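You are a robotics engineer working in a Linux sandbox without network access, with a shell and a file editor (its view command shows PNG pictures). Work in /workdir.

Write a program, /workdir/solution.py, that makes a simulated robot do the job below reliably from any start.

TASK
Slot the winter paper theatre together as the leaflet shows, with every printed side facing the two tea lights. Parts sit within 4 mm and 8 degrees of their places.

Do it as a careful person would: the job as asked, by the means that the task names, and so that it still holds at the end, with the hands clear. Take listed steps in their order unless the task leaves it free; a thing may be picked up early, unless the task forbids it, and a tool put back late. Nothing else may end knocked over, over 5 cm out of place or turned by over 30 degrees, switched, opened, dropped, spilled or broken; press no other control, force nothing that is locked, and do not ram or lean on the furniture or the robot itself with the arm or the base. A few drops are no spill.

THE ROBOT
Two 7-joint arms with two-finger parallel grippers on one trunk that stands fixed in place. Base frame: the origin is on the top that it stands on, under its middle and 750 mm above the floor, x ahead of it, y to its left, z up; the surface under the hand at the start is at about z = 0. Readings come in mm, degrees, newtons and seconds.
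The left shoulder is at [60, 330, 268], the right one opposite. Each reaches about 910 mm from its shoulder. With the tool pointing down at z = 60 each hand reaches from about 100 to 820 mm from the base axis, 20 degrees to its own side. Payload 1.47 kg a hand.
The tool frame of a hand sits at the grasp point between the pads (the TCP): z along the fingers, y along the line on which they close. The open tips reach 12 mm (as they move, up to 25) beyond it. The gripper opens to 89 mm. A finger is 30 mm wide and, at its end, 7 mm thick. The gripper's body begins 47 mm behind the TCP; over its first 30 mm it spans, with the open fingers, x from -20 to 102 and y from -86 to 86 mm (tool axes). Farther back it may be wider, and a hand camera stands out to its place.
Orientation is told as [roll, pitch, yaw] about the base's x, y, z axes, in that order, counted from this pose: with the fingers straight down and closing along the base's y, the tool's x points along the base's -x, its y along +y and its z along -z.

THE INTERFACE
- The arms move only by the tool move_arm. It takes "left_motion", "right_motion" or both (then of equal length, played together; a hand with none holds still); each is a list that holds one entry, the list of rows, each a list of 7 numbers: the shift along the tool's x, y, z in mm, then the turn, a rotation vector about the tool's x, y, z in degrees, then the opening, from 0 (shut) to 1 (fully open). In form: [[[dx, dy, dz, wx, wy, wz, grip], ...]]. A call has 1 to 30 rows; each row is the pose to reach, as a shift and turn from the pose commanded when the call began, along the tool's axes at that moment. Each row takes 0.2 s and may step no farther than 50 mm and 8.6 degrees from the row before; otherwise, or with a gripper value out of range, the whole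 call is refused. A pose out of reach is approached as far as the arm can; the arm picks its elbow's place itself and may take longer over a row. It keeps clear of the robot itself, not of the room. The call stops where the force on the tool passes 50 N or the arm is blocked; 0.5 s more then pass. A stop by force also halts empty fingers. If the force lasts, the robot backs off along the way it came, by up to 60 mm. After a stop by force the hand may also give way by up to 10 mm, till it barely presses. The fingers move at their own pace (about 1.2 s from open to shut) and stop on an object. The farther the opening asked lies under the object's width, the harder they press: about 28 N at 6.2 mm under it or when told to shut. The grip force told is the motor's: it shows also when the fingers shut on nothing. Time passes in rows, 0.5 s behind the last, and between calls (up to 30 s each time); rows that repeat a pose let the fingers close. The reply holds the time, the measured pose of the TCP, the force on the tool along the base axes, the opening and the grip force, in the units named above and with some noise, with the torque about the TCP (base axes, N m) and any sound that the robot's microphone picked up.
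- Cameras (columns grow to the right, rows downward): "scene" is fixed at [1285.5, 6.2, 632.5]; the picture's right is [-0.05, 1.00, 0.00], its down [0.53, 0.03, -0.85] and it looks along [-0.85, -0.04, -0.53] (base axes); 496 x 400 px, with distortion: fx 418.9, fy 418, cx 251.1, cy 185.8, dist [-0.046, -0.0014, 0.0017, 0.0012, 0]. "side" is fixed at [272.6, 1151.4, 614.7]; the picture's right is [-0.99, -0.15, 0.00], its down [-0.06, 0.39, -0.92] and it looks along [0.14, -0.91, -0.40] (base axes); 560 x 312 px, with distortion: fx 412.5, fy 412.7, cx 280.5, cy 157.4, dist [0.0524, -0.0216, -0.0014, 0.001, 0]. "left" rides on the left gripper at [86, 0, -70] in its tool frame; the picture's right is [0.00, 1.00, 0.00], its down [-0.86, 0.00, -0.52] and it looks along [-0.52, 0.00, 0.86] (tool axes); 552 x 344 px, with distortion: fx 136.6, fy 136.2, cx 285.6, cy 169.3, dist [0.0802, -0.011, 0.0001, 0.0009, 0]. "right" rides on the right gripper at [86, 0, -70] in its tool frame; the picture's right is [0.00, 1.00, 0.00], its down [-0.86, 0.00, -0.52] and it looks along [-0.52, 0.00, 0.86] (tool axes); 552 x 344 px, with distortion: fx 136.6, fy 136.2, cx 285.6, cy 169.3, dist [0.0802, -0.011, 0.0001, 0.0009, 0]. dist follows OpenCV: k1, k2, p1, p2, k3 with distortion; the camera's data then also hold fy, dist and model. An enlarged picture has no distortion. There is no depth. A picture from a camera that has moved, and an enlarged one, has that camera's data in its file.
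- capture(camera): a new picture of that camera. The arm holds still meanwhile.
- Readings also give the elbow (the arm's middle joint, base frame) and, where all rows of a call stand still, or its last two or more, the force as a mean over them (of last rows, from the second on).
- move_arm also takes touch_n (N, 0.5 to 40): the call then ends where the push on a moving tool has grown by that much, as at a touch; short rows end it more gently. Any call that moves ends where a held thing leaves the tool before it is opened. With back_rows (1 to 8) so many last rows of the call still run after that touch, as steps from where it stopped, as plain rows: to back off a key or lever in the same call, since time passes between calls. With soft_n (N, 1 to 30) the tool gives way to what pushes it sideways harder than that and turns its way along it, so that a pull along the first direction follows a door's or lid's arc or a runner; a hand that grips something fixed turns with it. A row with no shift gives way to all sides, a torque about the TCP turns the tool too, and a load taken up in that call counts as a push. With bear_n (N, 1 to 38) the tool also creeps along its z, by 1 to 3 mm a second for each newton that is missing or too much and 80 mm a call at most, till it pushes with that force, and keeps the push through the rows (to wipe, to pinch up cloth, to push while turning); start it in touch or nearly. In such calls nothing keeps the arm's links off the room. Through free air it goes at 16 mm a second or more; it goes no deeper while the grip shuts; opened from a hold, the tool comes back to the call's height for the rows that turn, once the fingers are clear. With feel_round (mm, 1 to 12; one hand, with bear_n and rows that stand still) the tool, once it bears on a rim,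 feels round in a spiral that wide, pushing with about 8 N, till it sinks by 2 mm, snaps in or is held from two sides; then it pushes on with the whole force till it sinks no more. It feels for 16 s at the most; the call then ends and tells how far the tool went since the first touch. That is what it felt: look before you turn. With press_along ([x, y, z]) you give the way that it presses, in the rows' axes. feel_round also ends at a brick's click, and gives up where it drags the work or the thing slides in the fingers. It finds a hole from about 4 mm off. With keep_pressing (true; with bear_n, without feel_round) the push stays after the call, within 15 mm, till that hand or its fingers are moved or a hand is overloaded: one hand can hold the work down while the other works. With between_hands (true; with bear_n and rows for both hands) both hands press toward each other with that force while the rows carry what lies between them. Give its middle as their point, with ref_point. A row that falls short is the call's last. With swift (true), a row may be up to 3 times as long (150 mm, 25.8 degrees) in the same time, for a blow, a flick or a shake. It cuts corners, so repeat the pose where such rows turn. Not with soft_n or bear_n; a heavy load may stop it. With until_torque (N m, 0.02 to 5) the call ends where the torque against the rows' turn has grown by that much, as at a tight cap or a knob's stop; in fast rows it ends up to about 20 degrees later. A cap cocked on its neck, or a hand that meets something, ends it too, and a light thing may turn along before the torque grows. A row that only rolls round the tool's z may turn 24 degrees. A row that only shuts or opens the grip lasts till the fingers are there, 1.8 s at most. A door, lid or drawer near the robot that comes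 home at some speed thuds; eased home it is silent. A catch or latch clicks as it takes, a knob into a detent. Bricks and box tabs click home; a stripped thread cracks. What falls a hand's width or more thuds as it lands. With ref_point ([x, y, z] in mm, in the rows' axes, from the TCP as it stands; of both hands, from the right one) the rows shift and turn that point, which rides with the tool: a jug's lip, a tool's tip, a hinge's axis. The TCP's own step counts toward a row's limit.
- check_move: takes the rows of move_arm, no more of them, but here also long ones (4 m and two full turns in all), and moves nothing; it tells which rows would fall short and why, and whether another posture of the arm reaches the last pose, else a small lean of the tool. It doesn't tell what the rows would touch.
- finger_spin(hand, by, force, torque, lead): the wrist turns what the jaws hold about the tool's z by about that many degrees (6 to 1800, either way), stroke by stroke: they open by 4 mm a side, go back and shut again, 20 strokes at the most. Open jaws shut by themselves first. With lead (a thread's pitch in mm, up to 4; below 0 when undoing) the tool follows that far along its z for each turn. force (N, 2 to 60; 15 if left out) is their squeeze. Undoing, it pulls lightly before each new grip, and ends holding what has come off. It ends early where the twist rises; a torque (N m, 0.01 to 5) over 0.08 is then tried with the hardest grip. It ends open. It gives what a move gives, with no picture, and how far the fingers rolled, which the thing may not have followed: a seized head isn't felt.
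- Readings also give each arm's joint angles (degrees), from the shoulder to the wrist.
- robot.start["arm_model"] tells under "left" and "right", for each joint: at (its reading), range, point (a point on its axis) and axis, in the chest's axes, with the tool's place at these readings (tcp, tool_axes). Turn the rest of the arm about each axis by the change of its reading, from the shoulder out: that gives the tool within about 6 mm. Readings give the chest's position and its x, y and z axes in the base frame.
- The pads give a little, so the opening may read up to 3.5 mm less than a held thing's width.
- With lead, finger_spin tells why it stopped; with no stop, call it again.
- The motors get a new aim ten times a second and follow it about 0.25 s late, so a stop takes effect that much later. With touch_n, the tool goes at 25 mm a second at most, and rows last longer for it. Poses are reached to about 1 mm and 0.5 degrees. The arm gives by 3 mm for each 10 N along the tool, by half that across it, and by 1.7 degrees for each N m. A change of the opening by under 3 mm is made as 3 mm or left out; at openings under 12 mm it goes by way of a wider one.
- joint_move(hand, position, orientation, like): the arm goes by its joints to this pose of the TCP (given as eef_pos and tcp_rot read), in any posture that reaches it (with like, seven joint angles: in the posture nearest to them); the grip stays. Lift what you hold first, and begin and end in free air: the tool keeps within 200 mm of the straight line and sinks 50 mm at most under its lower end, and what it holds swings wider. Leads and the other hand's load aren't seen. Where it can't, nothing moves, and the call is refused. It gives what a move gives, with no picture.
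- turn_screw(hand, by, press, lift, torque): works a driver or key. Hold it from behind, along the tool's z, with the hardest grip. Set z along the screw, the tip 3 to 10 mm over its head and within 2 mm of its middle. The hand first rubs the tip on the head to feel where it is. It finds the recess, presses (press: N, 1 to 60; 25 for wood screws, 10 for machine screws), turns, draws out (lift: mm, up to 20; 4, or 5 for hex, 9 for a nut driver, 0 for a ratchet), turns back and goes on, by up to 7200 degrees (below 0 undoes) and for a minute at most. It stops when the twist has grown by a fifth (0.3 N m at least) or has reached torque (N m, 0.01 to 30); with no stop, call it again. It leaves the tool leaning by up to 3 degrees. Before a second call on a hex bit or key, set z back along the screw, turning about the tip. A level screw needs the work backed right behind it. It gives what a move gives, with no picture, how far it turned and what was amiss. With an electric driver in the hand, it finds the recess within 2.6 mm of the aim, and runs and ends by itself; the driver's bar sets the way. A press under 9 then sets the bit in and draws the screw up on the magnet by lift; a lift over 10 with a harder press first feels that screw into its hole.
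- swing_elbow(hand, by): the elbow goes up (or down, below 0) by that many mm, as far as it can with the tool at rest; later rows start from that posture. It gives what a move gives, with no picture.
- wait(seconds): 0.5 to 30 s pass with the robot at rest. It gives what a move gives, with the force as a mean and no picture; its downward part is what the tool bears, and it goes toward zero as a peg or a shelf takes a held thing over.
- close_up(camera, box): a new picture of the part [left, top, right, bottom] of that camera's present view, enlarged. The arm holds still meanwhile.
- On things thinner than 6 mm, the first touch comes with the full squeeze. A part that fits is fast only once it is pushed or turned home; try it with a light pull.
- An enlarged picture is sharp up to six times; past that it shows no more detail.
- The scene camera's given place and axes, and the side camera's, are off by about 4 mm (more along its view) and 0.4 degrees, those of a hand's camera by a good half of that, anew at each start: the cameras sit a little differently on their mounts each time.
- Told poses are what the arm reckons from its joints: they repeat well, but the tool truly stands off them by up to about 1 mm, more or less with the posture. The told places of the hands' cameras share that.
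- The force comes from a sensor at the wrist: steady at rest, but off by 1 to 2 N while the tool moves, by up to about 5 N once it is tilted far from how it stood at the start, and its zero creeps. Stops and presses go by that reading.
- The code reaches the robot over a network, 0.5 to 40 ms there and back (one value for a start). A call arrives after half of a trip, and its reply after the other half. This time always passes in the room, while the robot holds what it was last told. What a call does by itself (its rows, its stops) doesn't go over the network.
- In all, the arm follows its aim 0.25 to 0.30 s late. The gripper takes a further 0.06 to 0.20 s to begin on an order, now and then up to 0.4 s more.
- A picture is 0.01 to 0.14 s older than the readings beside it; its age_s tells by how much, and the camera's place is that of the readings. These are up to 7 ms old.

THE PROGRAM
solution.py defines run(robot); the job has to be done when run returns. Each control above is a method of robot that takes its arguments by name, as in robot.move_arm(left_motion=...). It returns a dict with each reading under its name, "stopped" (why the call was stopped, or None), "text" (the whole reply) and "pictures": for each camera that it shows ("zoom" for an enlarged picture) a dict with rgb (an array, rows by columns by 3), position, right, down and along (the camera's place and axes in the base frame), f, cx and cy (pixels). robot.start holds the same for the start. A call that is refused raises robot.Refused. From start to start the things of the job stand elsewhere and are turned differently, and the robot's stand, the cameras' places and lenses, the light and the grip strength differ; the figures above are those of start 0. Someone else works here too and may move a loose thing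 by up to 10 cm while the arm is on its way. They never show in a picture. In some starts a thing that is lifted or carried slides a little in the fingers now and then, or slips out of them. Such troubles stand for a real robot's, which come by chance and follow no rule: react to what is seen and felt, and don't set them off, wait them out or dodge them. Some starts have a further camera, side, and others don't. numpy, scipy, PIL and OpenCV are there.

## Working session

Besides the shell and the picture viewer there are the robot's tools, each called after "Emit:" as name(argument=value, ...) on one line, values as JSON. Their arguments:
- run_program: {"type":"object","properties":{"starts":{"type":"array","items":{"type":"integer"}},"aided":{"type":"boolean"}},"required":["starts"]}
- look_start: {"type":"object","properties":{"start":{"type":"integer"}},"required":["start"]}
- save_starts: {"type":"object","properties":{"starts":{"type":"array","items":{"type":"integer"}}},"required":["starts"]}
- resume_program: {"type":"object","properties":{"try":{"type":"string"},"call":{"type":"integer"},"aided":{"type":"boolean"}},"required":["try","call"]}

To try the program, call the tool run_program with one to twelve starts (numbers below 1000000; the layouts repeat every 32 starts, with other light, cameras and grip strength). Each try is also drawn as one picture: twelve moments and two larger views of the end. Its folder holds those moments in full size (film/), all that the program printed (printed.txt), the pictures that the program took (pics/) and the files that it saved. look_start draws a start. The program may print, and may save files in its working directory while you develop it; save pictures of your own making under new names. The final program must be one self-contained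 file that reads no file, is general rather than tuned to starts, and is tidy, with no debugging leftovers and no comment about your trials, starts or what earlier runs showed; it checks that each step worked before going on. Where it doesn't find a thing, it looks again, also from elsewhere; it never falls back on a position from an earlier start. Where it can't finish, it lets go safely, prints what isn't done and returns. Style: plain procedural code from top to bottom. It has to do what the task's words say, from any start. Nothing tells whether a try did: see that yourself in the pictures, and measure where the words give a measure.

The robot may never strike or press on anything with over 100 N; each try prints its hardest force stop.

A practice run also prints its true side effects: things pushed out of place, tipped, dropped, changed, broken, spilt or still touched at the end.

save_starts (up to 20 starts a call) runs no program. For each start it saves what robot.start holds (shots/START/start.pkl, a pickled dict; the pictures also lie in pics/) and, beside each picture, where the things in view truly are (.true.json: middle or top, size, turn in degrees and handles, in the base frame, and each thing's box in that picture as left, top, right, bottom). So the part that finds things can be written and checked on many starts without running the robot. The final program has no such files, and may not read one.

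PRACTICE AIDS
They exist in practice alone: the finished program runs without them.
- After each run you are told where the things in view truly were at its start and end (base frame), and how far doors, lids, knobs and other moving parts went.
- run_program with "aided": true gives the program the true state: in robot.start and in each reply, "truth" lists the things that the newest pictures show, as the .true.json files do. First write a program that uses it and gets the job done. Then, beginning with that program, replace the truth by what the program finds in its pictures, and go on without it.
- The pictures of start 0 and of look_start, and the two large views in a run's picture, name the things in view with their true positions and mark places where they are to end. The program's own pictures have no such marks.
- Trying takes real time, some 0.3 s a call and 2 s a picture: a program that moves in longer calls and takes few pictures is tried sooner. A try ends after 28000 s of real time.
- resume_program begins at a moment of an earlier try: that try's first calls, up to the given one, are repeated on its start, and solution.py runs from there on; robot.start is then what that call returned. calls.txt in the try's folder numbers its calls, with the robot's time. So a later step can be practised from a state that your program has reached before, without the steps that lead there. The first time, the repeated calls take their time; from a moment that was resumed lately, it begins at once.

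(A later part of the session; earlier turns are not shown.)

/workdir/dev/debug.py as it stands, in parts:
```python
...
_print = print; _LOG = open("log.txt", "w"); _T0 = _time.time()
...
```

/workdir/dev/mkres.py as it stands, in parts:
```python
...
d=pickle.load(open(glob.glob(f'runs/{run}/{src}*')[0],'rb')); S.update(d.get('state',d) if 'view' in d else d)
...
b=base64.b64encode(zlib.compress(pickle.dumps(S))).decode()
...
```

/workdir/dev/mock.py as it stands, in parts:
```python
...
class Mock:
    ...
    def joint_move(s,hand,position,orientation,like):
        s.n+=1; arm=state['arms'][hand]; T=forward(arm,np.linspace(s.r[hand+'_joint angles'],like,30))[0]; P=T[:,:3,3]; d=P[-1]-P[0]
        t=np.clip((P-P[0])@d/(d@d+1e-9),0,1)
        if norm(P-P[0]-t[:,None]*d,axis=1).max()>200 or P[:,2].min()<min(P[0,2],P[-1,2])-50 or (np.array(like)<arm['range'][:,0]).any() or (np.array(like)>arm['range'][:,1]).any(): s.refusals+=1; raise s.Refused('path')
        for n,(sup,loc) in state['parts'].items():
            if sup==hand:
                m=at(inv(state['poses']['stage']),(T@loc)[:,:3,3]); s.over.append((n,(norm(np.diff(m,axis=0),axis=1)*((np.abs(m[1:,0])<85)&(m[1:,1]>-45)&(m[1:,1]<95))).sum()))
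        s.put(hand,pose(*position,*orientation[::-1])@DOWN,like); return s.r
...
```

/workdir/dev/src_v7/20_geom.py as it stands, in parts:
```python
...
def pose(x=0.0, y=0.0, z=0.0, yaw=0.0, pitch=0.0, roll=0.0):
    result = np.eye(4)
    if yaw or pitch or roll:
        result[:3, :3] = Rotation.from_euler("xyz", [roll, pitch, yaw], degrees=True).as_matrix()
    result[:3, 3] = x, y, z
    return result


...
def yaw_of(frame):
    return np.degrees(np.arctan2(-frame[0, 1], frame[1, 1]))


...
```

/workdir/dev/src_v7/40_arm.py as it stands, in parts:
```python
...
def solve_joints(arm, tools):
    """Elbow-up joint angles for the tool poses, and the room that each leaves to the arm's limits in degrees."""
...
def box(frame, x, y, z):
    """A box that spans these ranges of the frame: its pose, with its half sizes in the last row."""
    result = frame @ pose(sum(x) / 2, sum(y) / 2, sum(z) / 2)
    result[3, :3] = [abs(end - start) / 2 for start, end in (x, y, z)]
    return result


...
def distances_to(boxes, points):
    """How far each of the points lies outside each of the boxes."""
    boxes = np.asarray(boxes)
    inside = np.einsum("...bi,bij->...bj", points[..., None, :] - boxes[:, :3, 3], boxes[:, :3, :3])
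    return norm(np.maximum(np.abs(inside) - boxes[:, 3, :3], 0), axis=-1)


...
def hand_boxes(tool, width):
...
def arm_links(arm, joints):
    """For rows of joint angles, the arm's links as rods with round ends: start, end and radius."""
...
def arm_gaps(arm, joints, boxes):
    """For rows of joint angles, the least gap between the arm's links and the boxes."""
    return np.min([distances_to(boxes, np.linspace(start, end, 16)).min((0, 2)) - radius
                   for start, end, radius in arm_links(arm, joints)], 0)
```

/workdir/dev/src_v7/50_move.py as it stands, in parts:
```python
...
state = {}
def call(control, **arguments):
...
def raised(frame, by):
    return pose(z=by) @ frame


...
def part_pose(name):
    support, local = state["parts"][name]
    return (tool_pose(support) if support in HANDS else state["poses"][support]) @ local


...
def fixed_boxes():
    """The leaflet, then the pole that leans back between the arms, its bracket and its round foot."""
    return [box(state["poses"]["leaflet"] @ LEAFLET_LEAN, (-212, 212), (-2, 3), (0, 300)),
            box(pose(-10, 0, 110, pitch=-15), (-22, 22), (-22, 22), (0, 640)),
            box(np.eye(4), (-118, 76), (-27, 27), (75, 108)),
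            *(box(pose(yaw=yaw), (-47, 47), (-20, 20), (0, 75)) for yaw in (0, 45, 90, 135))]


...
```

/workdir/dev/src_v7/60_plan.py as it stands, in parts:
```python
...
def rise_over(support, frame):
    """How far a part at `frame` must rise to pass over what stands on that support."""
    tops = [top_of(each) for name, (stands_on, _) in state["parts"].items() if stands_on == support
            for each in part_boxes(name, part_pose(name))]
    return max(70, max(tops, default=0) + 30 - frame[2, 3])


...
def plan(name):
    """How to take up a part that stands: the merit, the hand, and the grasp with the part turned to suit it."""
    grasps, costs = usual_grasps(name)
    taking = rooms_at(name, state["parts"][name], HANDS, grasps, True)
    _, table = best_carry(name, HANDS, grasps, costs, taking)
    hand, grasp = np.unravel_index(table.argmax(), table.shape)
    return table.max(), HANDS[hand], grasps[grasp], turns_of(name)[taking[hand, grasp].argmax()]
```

```bash
cd /workdir && ls runs/046_start29; cat runs/046_start29/debug*.txt 2>/dev/null | tail -40 | cut -c1-220; cat dev/lg.py; sed -n 1,60p dev/debug.py
```

```text
calls.txt
film
film.png
fit0010.jpg
fit0016.jpg
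fit0022.jpg
fit0025.jpg
fit0028.jpg
fit0031.jpg
fit0034.jpg
fit0037.jpg
fit0040.jpg
fit0043.jpg
fit0050.jpg
fit0053.jpg
fit0056.jpg
fit0059.jpg
fit0062.jpg
fit0065.jpg
fit0085.jpg
fit0087.jpg
fit0096.jpg
fit0098.jpg
fit0109.jpg
log.txt
pics
printed.txt
solution.py
state_cottage.pkl
state_deer.pkl
v0010_leaflet.pkl
v0016_m_panel_rack.pkl
v0022_m_figure_rack.pkl
v0025_m_stage.pkl
v0028_m_stage.pkl
v0031_m_stage.pkl
v0034_m_stage.pkl
v0037_m_stage.pkl
v0040_m_stage.pkl
v0043_m_stage.pkl
v0050_m_stage.pkl
v0053_m_stage.pkl
v0056_m_stage.pkl
v0059_m_stage.pkl
v0062_m_stage.pkl
v0065_m_stage.pkl
v0070_c_figure_rack.pkl
v0070_c_panel_rack.pkl
v0070_c_stage.pkl
v0085_m_figure_rack.pkl
v0087_m_figure_rack.pkl
v0093_cottage_scene_lifted.pkl
v0096_m_stage.pkl
v0098_m_stage.pkl
v0100_cottage_scene_near.pkl
v0109_m_stage.pkl
"""compact log: parts that needed anything special"""
import sys,re
for run in [a for a in sys.argv[1:] if a[0]!='-']:
    L=open(f'/workdir/runs/{run}/log.txt').read().splitlines(); blocks=[[]]
    for l in L:
        if '== ' in l: blocks.append([])
        blocks[-1].append(l)
    print('#####',run)
    for b in blocks[1:]:
        t='\n'.join(b)
        if not re.search('INJECT|lipped|swayed|stuck|UNFIN|found|STOP|recognise|light .*light \\[|NOT IN',t) and t.count('deliver')<2: continue
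        out=[]
        for l in b:
            if re.search('measure |gripped|leans|lifted|in place|   bore|SOUND|refused|FINALE|   meet 0| reached|placed|left the tool',l) and not ('measure ' in l and float(l.split()[-3 if 'light' not in l else -2])<0.5): continue
            l=re.sub(r'np\.float\d+\((.*?)\)',r'\1',l); l=re.sub(r' +',' ',l).replace('[ ','[').replace('. ',' ').replace('.]',']').replace('-0 ','0 '); l=re.sub(r' call \d+| w [\d.]+| t [\d.]+| grasp.*','',l).strip()
            n,l=l.split(' ',1); l=re.sub(r'lowered \[.*?\] short (\S+).*',r'low \1',l); l=re.sub(r'\[stuck.*','stuck',l); l=l.replace('swayed','sw').replace('deliver '+b[0].split('== ')[1].split(' call')[0],'deliver')
            out.append((n+' ' if re.match('==|found|held|Slip|hand|pick|STOP|meas|drag|NOT',l) else '')+l[:130])
        print(' | '.join(out))


import pickle as _pk, time as _time
np.set_printoptions(precision=2, suppress=True, linewidth=200)
_OFF = {"deer": np.array([-2, 0, 0]), "fox": np.array([3.3, 0, 0]), "sleigh": np.array([1.3, 0, 0])}
_N = [0]; _call = call; _CALLS = [0]; _TRUTH = {}
_NAMES = {"cottage": "cottage", "deer": "deer", "fox": "fox", "snowman": "snowman", "sleigh": "sleigh", "night sky": "night sky", "hill": "hill", "forest": "forest", "icicles": "icicle", "curtain": "curtain", "first comb": "comb", "second comb": "comb", "moon crest": "moon", "star crest": "star", "first tea light": "light", "second tea light": "light"}
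def call(control, **a):
    _CALLS[0] += 1
    r = _call(control, **a)
    if r.get("stopped") and "as much as was asked" not in str(r["stopped"]): print("   STOP", control, r["stopped"])
    if r.get("sound") or "sound" in r.get("text", ""): print("   SOUND", [l for l in r["text"].splitlines() if "sound" in l])
    if "truth" in r: _TRUTH["last"] = r["truth"]
    return r
def draw(view, frame, edges, tag=""):
    im = np.clip(view["rgb"], 0, 255).astype(np.uint8).copy()
    for u, v in zip(*project(view, at(frame, edges[:, 0]))):
        if abs(u) < 3000 and abs(v) < 3000: cv2.circle(im, (int(round(u * 8)), int(round(v * 8))), 5, (255, 0, 0), -1, cv2.LINE_AA, 3)
    cv2.imwrite(f"fit{_CALLS[0]:04d}{tag}.jpg", im[..., ::-1])
def tell(hand, name, tag):
    if "truth" not in state["robot"].start and not _TRUTH: return
    F = part_pose(name); h = 35 if name in LIGHTS else CARDS[name]["height"]; c = at(F, [0, 0, h / 2])
    view = look("scene", at(F, grid([-90, 90], [-90, 90], [-20, h + 30])))
    if tag in ("near", "stuck", "lifted"): keep(f"{name}_scene_{tag}", view, hand=hand, name=name)
    L = [t for t in _TRUTH.get("last", []) if _NAMES[name] in t["name"]]
    if not L: print("   [", tag, "not in truth ] w", grip_width(hand), "call", _CALLS[0]); return
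    t = min(L, key=lambda t: norm(t["centre"] - c))
    print("   [", tag, at(inv(F), t["centre"]).round(1) - [0, 0, h / 2] - _OFF.get(name, 0), "yaw", round((t["yaw"] - yaw_of(F) + 180) % 360 - 180), "tilt", t["tilt"], "] w", grip_width(hand), "call", _CALLS[0])
def checkpoint(name):
    print("==", name, "call", _CALLS[0], "t", state["reading"]["clock"])
    _pk.dump({k: v for k, v in state.items() if k not in ("robot", "reading")} | {"cameras": {k: {**v, "rgb": v["rgb"].astype(np.uint8)[..., :1] * 0} for k, v in state["cameras"].items()}}, open(f"state_{name.replace(' ', '_')}.pkl", "wb"))

def _stage_truth():
    look("scene", at(state["poses"]["stage"], grid([-110, 110], [-110, 110], [0, 170])))
    T = _TRUTH.get("last", []); s = [t for t in T if "stage" in t["name"]]
    if not s: return {}
    F = pose(*s[0]["centre"][:2], 0, yaw_of(state["poses"]["stage"])); out = {}
    for n in PARTS:
        if state["parts"].get(n, ("",))[0] in ("stage",) + HANDS:
            c = at(PARTS[n]["on_stage"], [0, 0, (35 if n in LIGHTS else CARDS[n]["height"]) / 2]); L = [t for t in T if _NAMES[n] in t["name"]]
            if L:
                t = min(L, key=lambda t: norm(at(inv(F), t["centre"]) - c)); out[n] = (at(inv(F), t["centre"]) - c - _OFF.get(n, 0), t["tilt"], (t["yaw"] - s[0]["yaw"] + 180) % 360 - 180)
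    return out
def leans():
    if not _TRUTH: return
    print("   leans", " ".join(f"{n.replace(' ', '')[:6]}:{d[1]:.1f}/{t}" for n, (d, t, _) in _stage_truth().items() if n in list(PARTS)[4:13]))
def finale():
    if not _TRUTH: return
    T = _stage_truth(); bad = {n: (d.round(1).tolist(), t, y) for n, (d, t, y) in T.items() if n != "moon crest" and (norm(d) > 2.5 or t > 3 or (n in CARDS and n not in COMBS and abs(y) > 3))}
    print("FINALE t", state["reading"]["clock"], "calls", _CALLS[0], "seen", len(T), "worst", round(max([norm(d) for d, _, _ in T.values()], default=0), 1), "odd", bad, _FAILS,)
_PICS = []
def keep(tag, view, **more):
    _pk.dump(dict(tag=tag, view={**view, "rgb": cv2.imencode(".png", view["rgb"].astype(np.uint8))[1]}, state={k: state[k] for k in ("poses", "parts", "openings", "corrections")}, reading={k: v for k, v in state["reading"].items() if k not in ("pictures", "truth")}, truth=_TRUTH.get("last"), **more), open(f"v{_CALLS[0]:04d}_{tag.replace(' ', '_')}.pkl", "wb"))
def own(hand, name, tag):
    F = part_pose(name); w = 22 if name in LIGHTS else CARDS[name]["width"] / 2; h = 35 if name in LIGHTS else CARDS[name]["height"]
    keep(f"{name}_{tag}", look(hand, at(F, grid([-w - 8, w + 8], [-10, 10], [-10, h]))), hand=hand, name=name)
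_measure = measure
def measure(view, thing, reach):
    keep("m_" + thing, view); return _measure(view, thing, reach)
```

```bash
cd /workdir && tail -25 runs/046_start29/log.txt | cut -c1-220; echo; tail -22 runs/046_start15/log.txt | cut -c1-220; sed -n 60,140p dev/debug.py | cut -c1-250
```

```text
  93    deliver cottage right stage [22. 70.] [[28.]]
  96    measure stage [-0.67  0.3  -0.23 -0.09] z -0.22 0.89 217 736
  98    measure stage [-0.06 -0.36  0.09  0.05] z -0.14 0.93 207 661
 100    [ near [-0.5 -0.2 -0.1] yaw 0 tilt 0 ] w 2.9 call 100
 102    bore 11.3
 103    swayed 0.6
 103    lowered [ 0.4  1.1 -0.6 -0.1  0.3  0.1] short 0.6 [-0.2, 1.1, 2.4]
 105    [ placed [ 0.5 -1.4  0.1] yaw 0 tilt 0 ] w 14.7 call 105
 108    leans 
 109    measure stage [-0.38 -1.59  0.2  -0.32] z 0.06 0.93 213 692
 110 == deer call 110 t 174.8
 110 deer right merit 28 grasp [  0.   0.  51.   0.   0. 180.]
 112    refused
 114    refused
 116    refused
 118    refused
 120    refused
 122    refused
 128    refused
 131    refused
 133    refused
 135    refused
 136 UNFINISHED the way to the figure rack is not clear
 136 Stopped: the way to the figure rack is not clear. Not yet in place: deer, fox, snowman, night sky, hill, forest, icicles, curtain, first comb, second comb, moon crest, star crest, sleigh, first tea light, second tea
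 140 FINALE t 204.4 calls 140 seen 1 worst 0.4 odd {} ['the way to the figure rack is not clear']

 184    measure stage [-0.03  0.19  0.34  0.  ] z 0.06 0.8 204 608
 186    [ near [ 0.8  0.3 -0.4] yaw 0 tilt 0 ] w 2.8 call 186
 187    lowered [-0.2  0.1 -0.7 -0.3  0.3  0.1] short 0.7 [-0.6, -0.4, 0.5]
 189    [ placed [ 0.9  0.6 -0.1] yaw 1 tilt 0 ] w 14.8 call 189
 192    leans 
 193    measure stage [ 0.48  0.13 -0.04  0.04] z 0.02 0.97 245 724
 194 == snowman call 194 t 348.5
 194 snowman right merit 28 grasp [  0.   0.  53.   0.   0. 180.]
 196    refused
 198    refused
 200    refused
 202    refused
 204    refused
 206    refused
 212    refused
 214    refused
 216    refused
 218    refused
 220    refused
 221 UNFINISHED the way to the figure rack is not clear
 221 Stopped: the way to the figure rack is not clear. Not yet in place: snowman, night sky, hill, forest, icicles, curtain, first comb, second comb, moon crest, star crest, sleigh, first tea light, second tea light.
 225 FINALE t 377.8 calls 225 seen 3 worst 1.4 odd {} ['the way to the figure rack is not clear']

_FAILS = []
def soft_install(name):
    try: install(name)
    except Unfinished as e:
        print("UNFINISHED", e); _FAILS.append(str(e)); let_go()
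        if state["parts"][name][0] == name or "cannot be found" in str(e) and name in str(e): return
        if "no hand" not in str(e): raise
def overlay(v, name, F, im=None, size=330):
    im = (v["rgb"] if im is None else im); c = at(F, [0, 0, CARDS[name]["height"] / 2]); u, w = [float(a[0]) for a in project(v, c[None])]
    r = (max(CARDS[name]["width"], CARDS[name]["height"]) * .62 + 15) * v["f"] / at(inv(v["pose"]), c)[2]; s = size / 2 / r
    M = np.array([[s, 0, size / 2 - u * s], [0, s, size / 2 - w * s]]); out = cv2.warpAffine(np.clip(im, 0, 255).astype(np.uint8), M, (size, size), flags=cv2.INTER_CUBIC)
    for C in SHAPES[name]:
        P = np.c_[project(v, at(F, np.insert(C, 1, 0, 1)))]; cv2.polylines(out, [np.int32((P @ M[:, :2].T + M[:, 2]) * 8)], True, (255, 0, 255) if facing(v, F[None])[0] > 0 else (0, 255, 0), 1, cv2.LINE_AA, 3)
    return out
def show(sightings, name, F, tag, **more):
    if name in CARDS: cv2.imwrite(f"s{_CALLS[0]:04d}_{tag}_{name.replace(' ', '_')}.jpg", np.vstack([np.hstack([overlay(v, name, F, im(v)) for v in sightings]) for im in (lambda v: None, lambda v: 255 * v["map"][..., [0, 0, 0]])])[..., ::-1])
    _pk.dump(dict(name=name, frame=F, **more, views=[{k: (cv2.imencode(".png", x.astype(np.uint8))[1] if k == "rgb" else x.astype(np.float16) if k in ("map", "tones") else x) for k, x in v.items()} for v in sightings], state={k: state[k] for k in ("p
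_print = print; _LOG = open("log.txt", "w"); _T0 = _time.time()
def print(*a, **k):
    _print(f"{_CALLS[0]:4d}", *a, **k, file=_LOG, flush=True)
    if a and str(a[0]).startswith(("The ", "Slipped", "Stopped", "UNFIN", "FINALE")): _print(*a)
```

```bash
cd /workdir && diff dev/src_v6/50_move.py src/50_move.py; cat dev/k4.py | head -40; grep -c refused runs/04[0-2]*/log.txt runs/046*/log.txt | tr '\n' ' '; grep -n -i "refus" runs/046_start29/calls.txt | head
```

```text
69c69
<     """The leaflet and the pole between the arms."""
---
>     """The leaflet, then the pole that leans back between the arms, its bracket and its round foot."""
71c71,73
<             box(np.eye(4), (-45, 45), (-45, 45), (0, 700))]
---
>             box(pose(-10, 0, 110, pitch=-15), (-22, 22), (-22, 22), (0, 640)),
>             box(np.eye(4), (-118, 76), (-27, 27), (75, 108)),
>             *(box(pose(yaw=yaw), (-47, 47), (-20, 20), (0, 75)) for yaw in (0, 45, 90, 135))]
224,225c226,227
<     """Gets the other hand out of the way, then this one to the target."""
<     return park(other(hand)) and travel(hand, target)
---
>     """Gets the other hand out of the way, then this one to the target, if need be by way of its own rest."""
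>     return park(other(hand)) and (travel(hand, target) or park(hand) and travel(hand, target))
exec(open('dev/mock.py').read())
layout(21); state['poses']['stage']=state['judged']=pose(533,-253,0,-121)
for n in list(PARTS)[:9]: state['parts'][n]=('stage',PARTS[n]['on_stage'])
install('first comb')
runs/040_start3/log.txt:1 runs/041_start35/log.txt:5 runs/041_start39/log.txt:1 runs/041_start42/log.txt:0 runs/041_start44/log.txt:0 runs/041_start46/log.txt:0 runs/041_start47/log.txt:0 runs/041_start49/log.txt:0 runs/041_start50/log.txt:0 runs/042_start64/log.txt:1 runs/042_start65/log.txt:1 runs/042_start66/log.txt:0 runs/042_start68/log.txt:0 runs/042_start69/log.txt:1 runs/042_start70/log.txt:6 runs/042_start72/log.txt:0 runs/042_start73/log.txt:0 runs/042_start75/log.txt:0 runs/042_start77/log.txt:0 runs/042_start79/log.txt:2 runs/042_start80/log.txt:0 runs/046_start15/log.txt:11 runs/046_start21/log.txt:0 runs/046_start29/log.txt:10 
```

View /workdir/runs/046_start29/film.png

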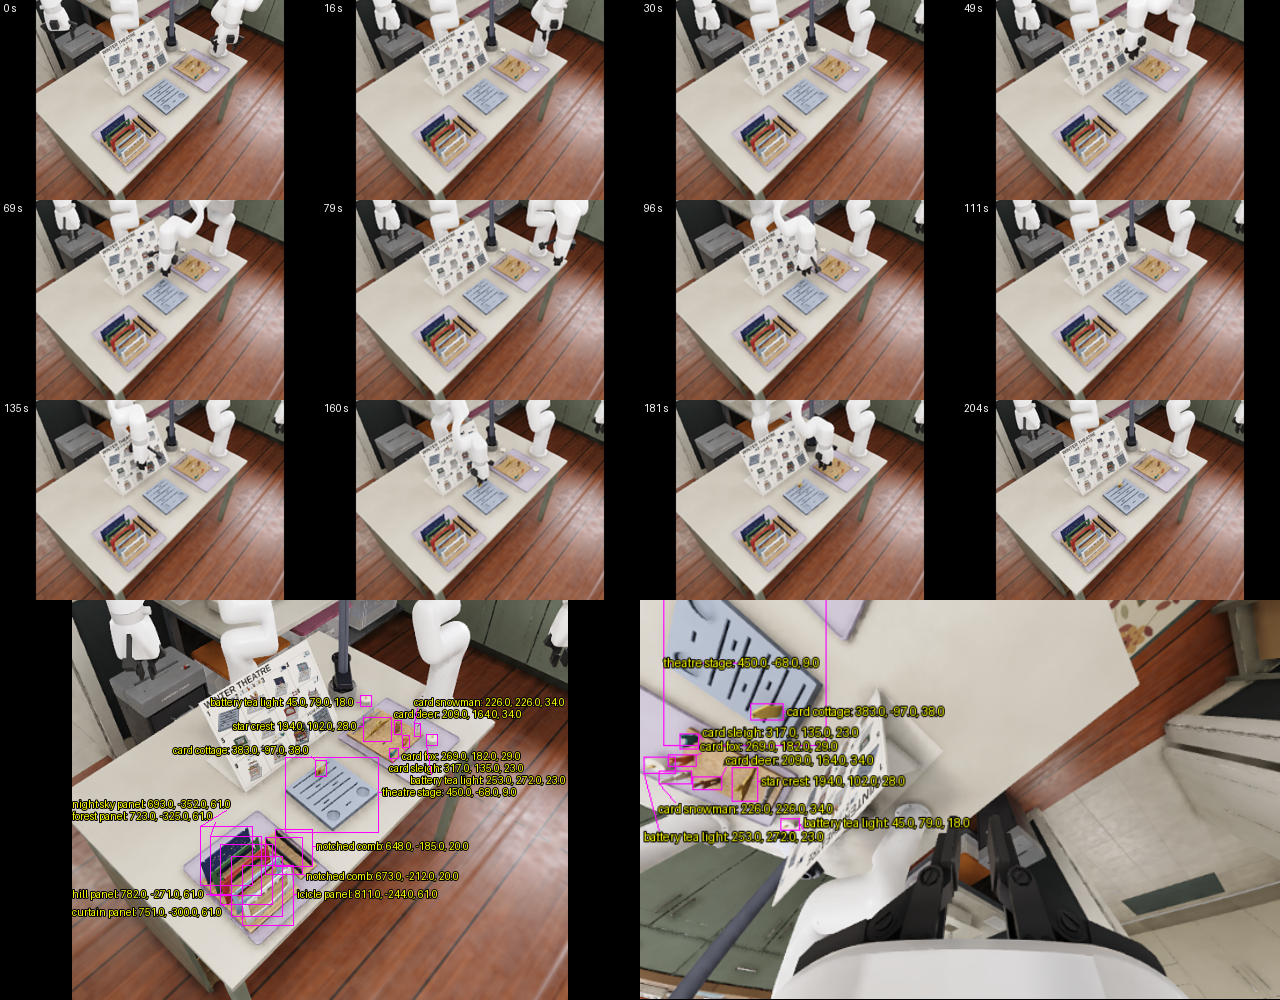

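```bash
cd /workdir && cat dev/mkres.py; cat build.sh; grep -n "swivel" -r src | cut -c1-200; sed -n '/^def swivel_elbows/,/^def [a-z]/p' src/55_see.py
```

```text
"""usage: mkres.py run_dir view_pkl_or_state extra.py -> solution.py resuming with that state"""
import sys,pickle,base64,glob,subprocess
run,src,extra=sys.argv[1:4]
S=pickle.load(open(sorted(glob.glob(f'runs/{run}/state_*.pkl'))[0],'rb'))
d=pickle.load(open(glob.glob(f'runs/{run}/{src}*')[0],'rb')); S.update(d.get('state',d) if 'view' in d else d)
pickle.dump(S,open('/workdir/dev/resume_state.pkl','wb'))
import zlib
b=base64.b64encode(zlib.compress(pickle.dumps(S))).decode()
t=''.join(open(f).read() for f in sorted(glob.glob('src/*.py')))+open('dev/debug.py').read()
t+=f'\nimport base64 as _b,zlib as _z\ndef restore(robot):\n    state.update(_pk.loads(_z.decompress(_b.b64decode("{b}"))),robot=robot); call("wait",seconds=0.5)\n'+open(extra).read()
open('solution.py','w').write(t); print(len(t))
#!/bin/bash
cd /workdir
if [ "$1" = final ]; then cat src/*.py | grep -v '# debug$' > solution.py; else cat src/*.py dev/debug.py $1 > solution.py; fi
python -m py_compile solution.py && wc -l solution.py
src/40_arm.py:30:    joints = np.tile([0.0, 10, -arm["swivel"], 90, 0, 80, 0], (len(tools), 1))
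src/40_arm.py:31:    joints[:, 0], joints[:, 6] = side * bearing + arm["swivel"], -side * ((yaws - bearing) % 360 - 180)
src/66_job.py:103:                 arms={hand: {"chest": np.array(start["chest position"], float), "swivel": 0,
src/55_see.py:162:def swivel_elbows():
src/55_see.py:166:        arm["swivel"] = 35 if norm(top_edge[:, :2] - arm["point"][0, :2], axis=1).min() < 190 else 0
src/55_see.py:297:        swivel_elbows()
def swivel_elbows():
    """Has an arm that stands close to the leaflet turn its shoulder's housing away from it."""
    top_edge = at(state["poses"]["leaflet"] @ LEAFLET_LEAN, grid(span(210, 30), [0], [297]))
    for arm in state["arms"].values():
        arm["swivel"] = 35 if norm(top_edge[:, :2] - arm["point"][0, :2], axis=1).min() < 190 else 0


def measure_leaflet():
```

```bash
cd /workdir && cat > dev/x_probe.py <<'E'
def run(robot):
    restore(robot)
    name="deer"; merit,hand,grasp,turn=plan(name); T=raised(part_pose(name)@turn@grasp,rise_over("figure rack",part_pose(name)))
    arm=state["arms"][hand]
    _print(hand,T[:3,3].round(),"swivel",arm["swivel"])
    for x,y in ((300,164),(260,164),(240,164),(225,164),(209,164),(209,100),(180,100),(150,100)):
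        t=T.copy(); t[:2,3]=x,y; J,room=solve_joints(arm,[t])
        if room[0]<0: continue
        try:
            joint_move(hand,J[0],t); call("wait",seconds=0.6); msg="ok J "+str(np.round(state["reading"][hand+"_joint angles"]))+" elbow "+str(state["reading"][hand+"_elbow"])
        except robot.Refused as e: msg="REFUSED "+str(e)
        _print(x,y,J[0].round(),"gap new",arm_gaps(arm,J,fixed_boxes()[1:]).round(),"old",arm_gaps(arm,J,[box(np.eye(4),(-45,45),(-45,45),(0,700))]).round(),msg[:330])
E
python dev/mkres.py 046_start29 state_deer dev/x_probe.py
```

```text
129592
```

Emit:
resume_program(try="046_start29", call=111, aided=true)

```text
start 29: the program ran to its end; ended at 193 s after 15 calls; force stops 0; side effects: none; picture: runs/047_start29/film.png
truly, at the start (base frame, mm): theatre stage middle [449.0, -69.0, 9.0], turned 131.0 degrees; curtain panel middle [751.0, -300.0, 61.0], turned 132.0 degrees; icicle panel middle [811.0, -244.0, 61.0], turned 132.0 degrees; forest panel middle [723.0, -325.0, 61.0], turned 132.0 degrees; hill panel middle [782.0, -271.0, 61.0], turned 132.0 degrees; night sky panel middle [693.0, -352.0, 61.0], turned 132.0 degrees; card cottage middle [257.0, 116.0, 37.0], turned 135.0 degrees; card deer middle [209.0, 164.0, 34.0], turned 135.0 degrees; card fox middle [269.0, 182.0, 29.0], turned 135.0 degrees; card snowman middle [226.0, 226.0, 34.0], turned 135.0 degrees; card sleigh middle [317.0, 134.0, 23.0], turned 135.0 degrees; notched comb middle [673.0, -212.0, 20.0], turned -138.0 degrees; battery tea light middle [252.0, 272.0, 23.0], turned 123.0 degrees; notched comb middle [648.0, -185.0, 20.0], turned -138.0 degrees; battery tea light middle [45.0, 79.0, 18.0], turned 132.0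 degrees; star crest middle [194.0, 102.0, 28.0], turned 135.0 degrees
truly, at the end (base frame, mm): theatre stage middle [450.0, -68.0, 9.0], turned 131.0 degrees; curtain panel middle [751.0, -300.0, 61.0], turned 132.0 degrees; icicle panel middle [811.0, -244.0, 61.0], turned 132.0 degrees; forest panel middle [723.0, -325.0, 61.0], turned 132.0 degrees; hill panel middle [782.0, -271.0, 61.0], turned 132.0 degrees; night sky panel middle [693.0, -352.0, 61.0], turned 132.0 degrees; card cottage middle [383.0, -97.0, 38.0], turned 131.0 degrees; card deer middle [209.0, 164.0, 34.0], turned 135.0 degrees; card fox middle [269.0, 182.0, 29.0], turned 135.0 degrees; card snowman middle [226.0, 226.0, 34.0], turned 135.0 degrees; card sleigh middle [317.0, 135.0, 23.0], turned 135.0 degrees; notched comb middle [673.0, -212.0, 20.0], turned -138.0 degrees; battery tea light middle [253.0, 272.0, 23.0], turned 124.0 degrees; notched comb middle [648.0, -185.0, 20.0], turned -138.0 degrees; battery tea light middle [45.0, 79.0, 18.0], turned 132.0 degrees; star crest middle [194.0, 102.0, 28.0], turned 135.0 degrees
right [208. 166. 144.] swivel 35
300 164 [ 95.  24. -35. 105.  16.  56. -82.] gap new [154.] old [21.] ok J [ 91.  23. -30. 105.  14.  56. -80.] elbow [84.0, -175.0, 521.1]
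260 164 [100.  20. -35. 109.  14.  55. -77.] gap new [153.] old [15.] ok J [ 95.  19. -29. 109.  11.  54. -75.] elbow [73.8, -188.0, 529.0]
240 164 [102.  19. -35. 111.  13.  54. -74.] gap new [149.] old [10.] ok J [ 96.  18. -28. 111.  10.  54. -72.] elbow [69.9, -194.0, 533.0]
225 164 [104.  18. -35. 112.  13.  54. -72.] gap new [144.] old [6.] REFUSED it found no way there; nothing moved
209 164 [106.  17. -35. 114.  12.  53. -70.] gap new [139.] old [1.] REFUSED it found no way there; nothing moved
209 100 [106.   4. -35. 128.   3.  49. -66.] gap new [168.] old [42.] ok J [ 99.   4. -28. 128.   2.  49. -66.] elbow [73.9, -260.9, 556.9]
180 100 [109.   2. -35. 129.   2.  49. -62.] gap new [151.] old [29.] ok J [101.   2. -26. 129.   1.  49. -61.] elbow [72.2, -268.1, 558.9]
150 100 [113.   1. -35. 131.   1.  48. -57.] gap new [128.] old [14.] ok J [102.   1. -24. 131.   0.  48. -57.] elbow [69.9, -275.0, 559.9]
```

```bash
cd /workdir && cat > dev/x_probe.py <<'E'
def run(robot):
    restore(robot)
    name="deer"; merit,hand,grasp,turn=plan(name); T=raised(part_pose(name)@turn@grasp,rise_over("figure rack",part_pose(name)))
    arm=state["arms"][hand]; OLD=[box(np.eye(4),(-45,45),(-45,45),(0,700))]
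    home=T.copy(); home[:3,3]=330,100,200
    LJ=np.array([state["reading"]["left_joint angles"]]); _print("left",LJ,"yaw",yaw_of(T))
    def other_gap(t,J):
        L=[(np.array([60,330,0.]),np.array([60,330,268.]),63)]+[(a[0],b[0],r) for a,b,r in arm_links(state["arms"]["left"],LJ)]
        h=min(distances_to(hand_boxes(t,20),np.linspace(a,b,20)).min()-r for a,b,r in L)
        k=min(norm(np.linspace(a,b,20)[:,None]-np.linspace(c[0],d[0],20),axis=2).min()-r-s for a,b,r in L for c,d,s in arm_links(arm,J))
        return round(h),round(k)
    for x,y,z,yaw,sw in ((209,164,144,0,35),(209,164,144,0,20),(209,164,144,0,8),(209,164,144,90,35),(209,164,144,-90,35),(209,164,144,180,35),(209,164,230,0,35),(240,164,144,0,50),(240,164,144,0,65),(260,100,144,0,70),(260,100,144,0,85),(260,230,144,0,20),(240,230,144,0,20),(240,230,144,180,20),(220,230,144,180,20),(200,230,144,180,20),(120,100,144,0,35),(120,100,144,0,15),(100,100,144,0,15)):
        arm["swivel"]=35; joint_move(hand,solve_joints(arm,[home])[0][0],home)
        t=pose(x,y,z,yaw)@pose(*-T[:3,3])@T; arm["swivel"]=sw; J,room=solve_joints(arm,[t])
        if room[0]<0 or arm_gaps(arm,J,fixed_boxes())[0]<5: _print(x,y,z,yaw,sw,"skip",room.round(),arm_gaps(arm,J,fixed_boxes()).round()); continue
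        try:
            joint_move(hand,J[0],t); msg="ok J "+str(np.round(state["reading"][hand+"_joint angles"])[[0,2]])
        except robot.Refused as e: msg="REFUSED "+str(e)[:25]
        _print(x,y,z,yaw,sw,J[0].round()[[0,2,6]],"old",arm_gaps(arm,J,OLD).round(),"other",other_gap(t,J),msg)
E
python dev/mkres.py 046_start29 state_deer dev/x_probe.py
```

```text
130539
```

Emit:
resume_program(try="046_start29", call=111, aided=true)

```text
start 29: the program ran to its end; ended at 249 s after 39 calls; force stops 0; side effects: none; picture: runs/048_start29/film.png
truly, at the start (base frame, mm): theatre stage middle [449.0, -69.0, 9.0], turned 131.0 degrees; curtain panel middle [751.0, -300.0, 61.0], turned 132.0 degrees; icicle panel middle [811.0, -244.0, 61.0], turned 132.0 degrees; forest panel middle [723.0, -325.0, 61.0], turned 132.0 degrees; hill panel middle [782.0, -271.0, 61.0], turned 132.0 degrees; night sky panel middle [693.0, -352.0, 61.0], turned 132.0 degrees; card cottage middle [257.0, 116.0, 37.0], turned 135.0 degrees; card deer middle [209.0, 164.0, 34.0], turned 135.0 degrees; card fox middle [269.0, 182.0, 29.0], turned 135.0 degrees; card snowman middle [226.0, 226.0, 34.0], turned 135.0 degrees; card sleigh middle [317.0, 134.0, 23.0], turned 135.0 degrees; notched comb middle [673.0, -212.0, 20.0], turned -138.0 degrees; battery tea light middle [252.0, 272.0, 23.0], turned 123.0 degrees; notched comb middle [648.0, -185.0, 20.0], turned -138.0 degrees; battery tea light middle [45.0, 79.0, 18.0], turned 132.0 degrees; star crest middle [194.0, 102.0, 28.0], turned 135.0 degrees
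truly, at the end (base frame, mm): theatre stage middle [450.0, -68.0, 9.0], turned 131.0 degrees; curtain panel middle [751.0, -300.0, 61.0], turned 132.0 degrees; icicle panel middle [811.0, -244.0, 61.0], turned 132.0 degrees; forest panel middle [723.0, -325.0, 61.0], turned 132.0 degrees; hill panel middle [782.0, -271.0, 61.0], turned 132.0 degrees; night sky panel middle [693.0, -352.0, 61.0], turned 132.0 degrees; card cottage middle [383.0, -97.0, 38.0], turned 131.0 degrees; card deer middle [209.0, 164.0, 34.0], turned 135.0 degrees; card fox middle [269.0, 182.0, 29.0], turned 135.0 degrees; card snowman middle [226.0, 226.0, 34.0], turned 135.0 degrees; card sleigh middle [317.0, 135.0, 23.0], turned 135.0 degrees; notched comb middle [673.0, -212.0, 20.0], turned -138.0 degrees; battery tea light middle [253.0, 272.0, 23.0], turned 124.0 degrees; notched comb middle [648.0, -185.0, 20.0], turned -138.0 degrees; battery tea light middle [45.0, 79.0, 18.0], turned 132.0 degrees; star crest middle [194.0, 102.0, 28.0], turned 135.0 degrees
left [[-37.6 -24.9  -0.1 114.3  -0.2  90.7 -37.9]] yaw -45.101980786840265
209 164 144 0 35 [106. -35. -70.] old [1.] other (5, 48) REFUSED it found no way there; no
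209 164 144 0 20 [ 92. -20. -66.] old [19.] other (5, 48) REFUSED it found no way there; no
209 164 144 0 8 [ 81.  -8. -63.] old [31.] other (5, 48) REFUSED it found no way there; no
209 164 144 90 35 [ 106.  -35. -160.] old [1.] other (49, 48) ok J [100. -29.]
209 164 144 -90 35 [106. -35.  20.] old [1.] other (49, 48) ok J [105. -34.]
209 164 144 180 35 [106. -35. 110.] old [1.] other (43, 48) ok J [105. -34.]
209 164 230 0 35 [106. -35. -66.] old [18.] other (0, 55) REFUSED it found no way there; no
240 164 144 0 50 [115. -50. -80.] old [-18.] other (27, 71) ok J [111. -45.]
240 164 144 0 65 [126. -65. -88.] old [-52.] other (27, 69) ok J [123. -61.]
260 100 144 0 70 [132. -70. -86.] old [9.] other (84, 128) ok J [128. -65.]
260 100 144 0 85 [ 140.  -85. -102.] old [-58.] other (84, 119) ok J [140. -83.]
260 230 144 0 20 [ 87. -20. -72.] old [11.] other (12, 50) ok J [ 88. -22.]
240 230 144 0 20 [ 89. -20. -70.] old [4.] other (-1, 32) ok J [ 90. -21.]
240 230 144 180 20 [ 89. -20. 110.] old [4.] other (19, 32) ok J [ 89. -20.]
220 230 144 180 20 [ 91. -20. 112.] old [-3.] other (4, 15) ok J [ 90. -20.]
200 230 144 180 20 [ 93. -20. 114.] old [-10.] other (-10, -2) REFUSED it found no way there; no
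120 100 144 0 35 [117. -35. -53.] old [-3.] other (37, 38) ok J [ 98. -16.]
120 100 144 0 15 [ 97. -15. -53.] old [-3.] other (37, 38) ok J [ 98. -16.]
100 100 144 0 15 [100. -15. -50.] old [-16.] other (46, 29) ok J [100. -15.]
```

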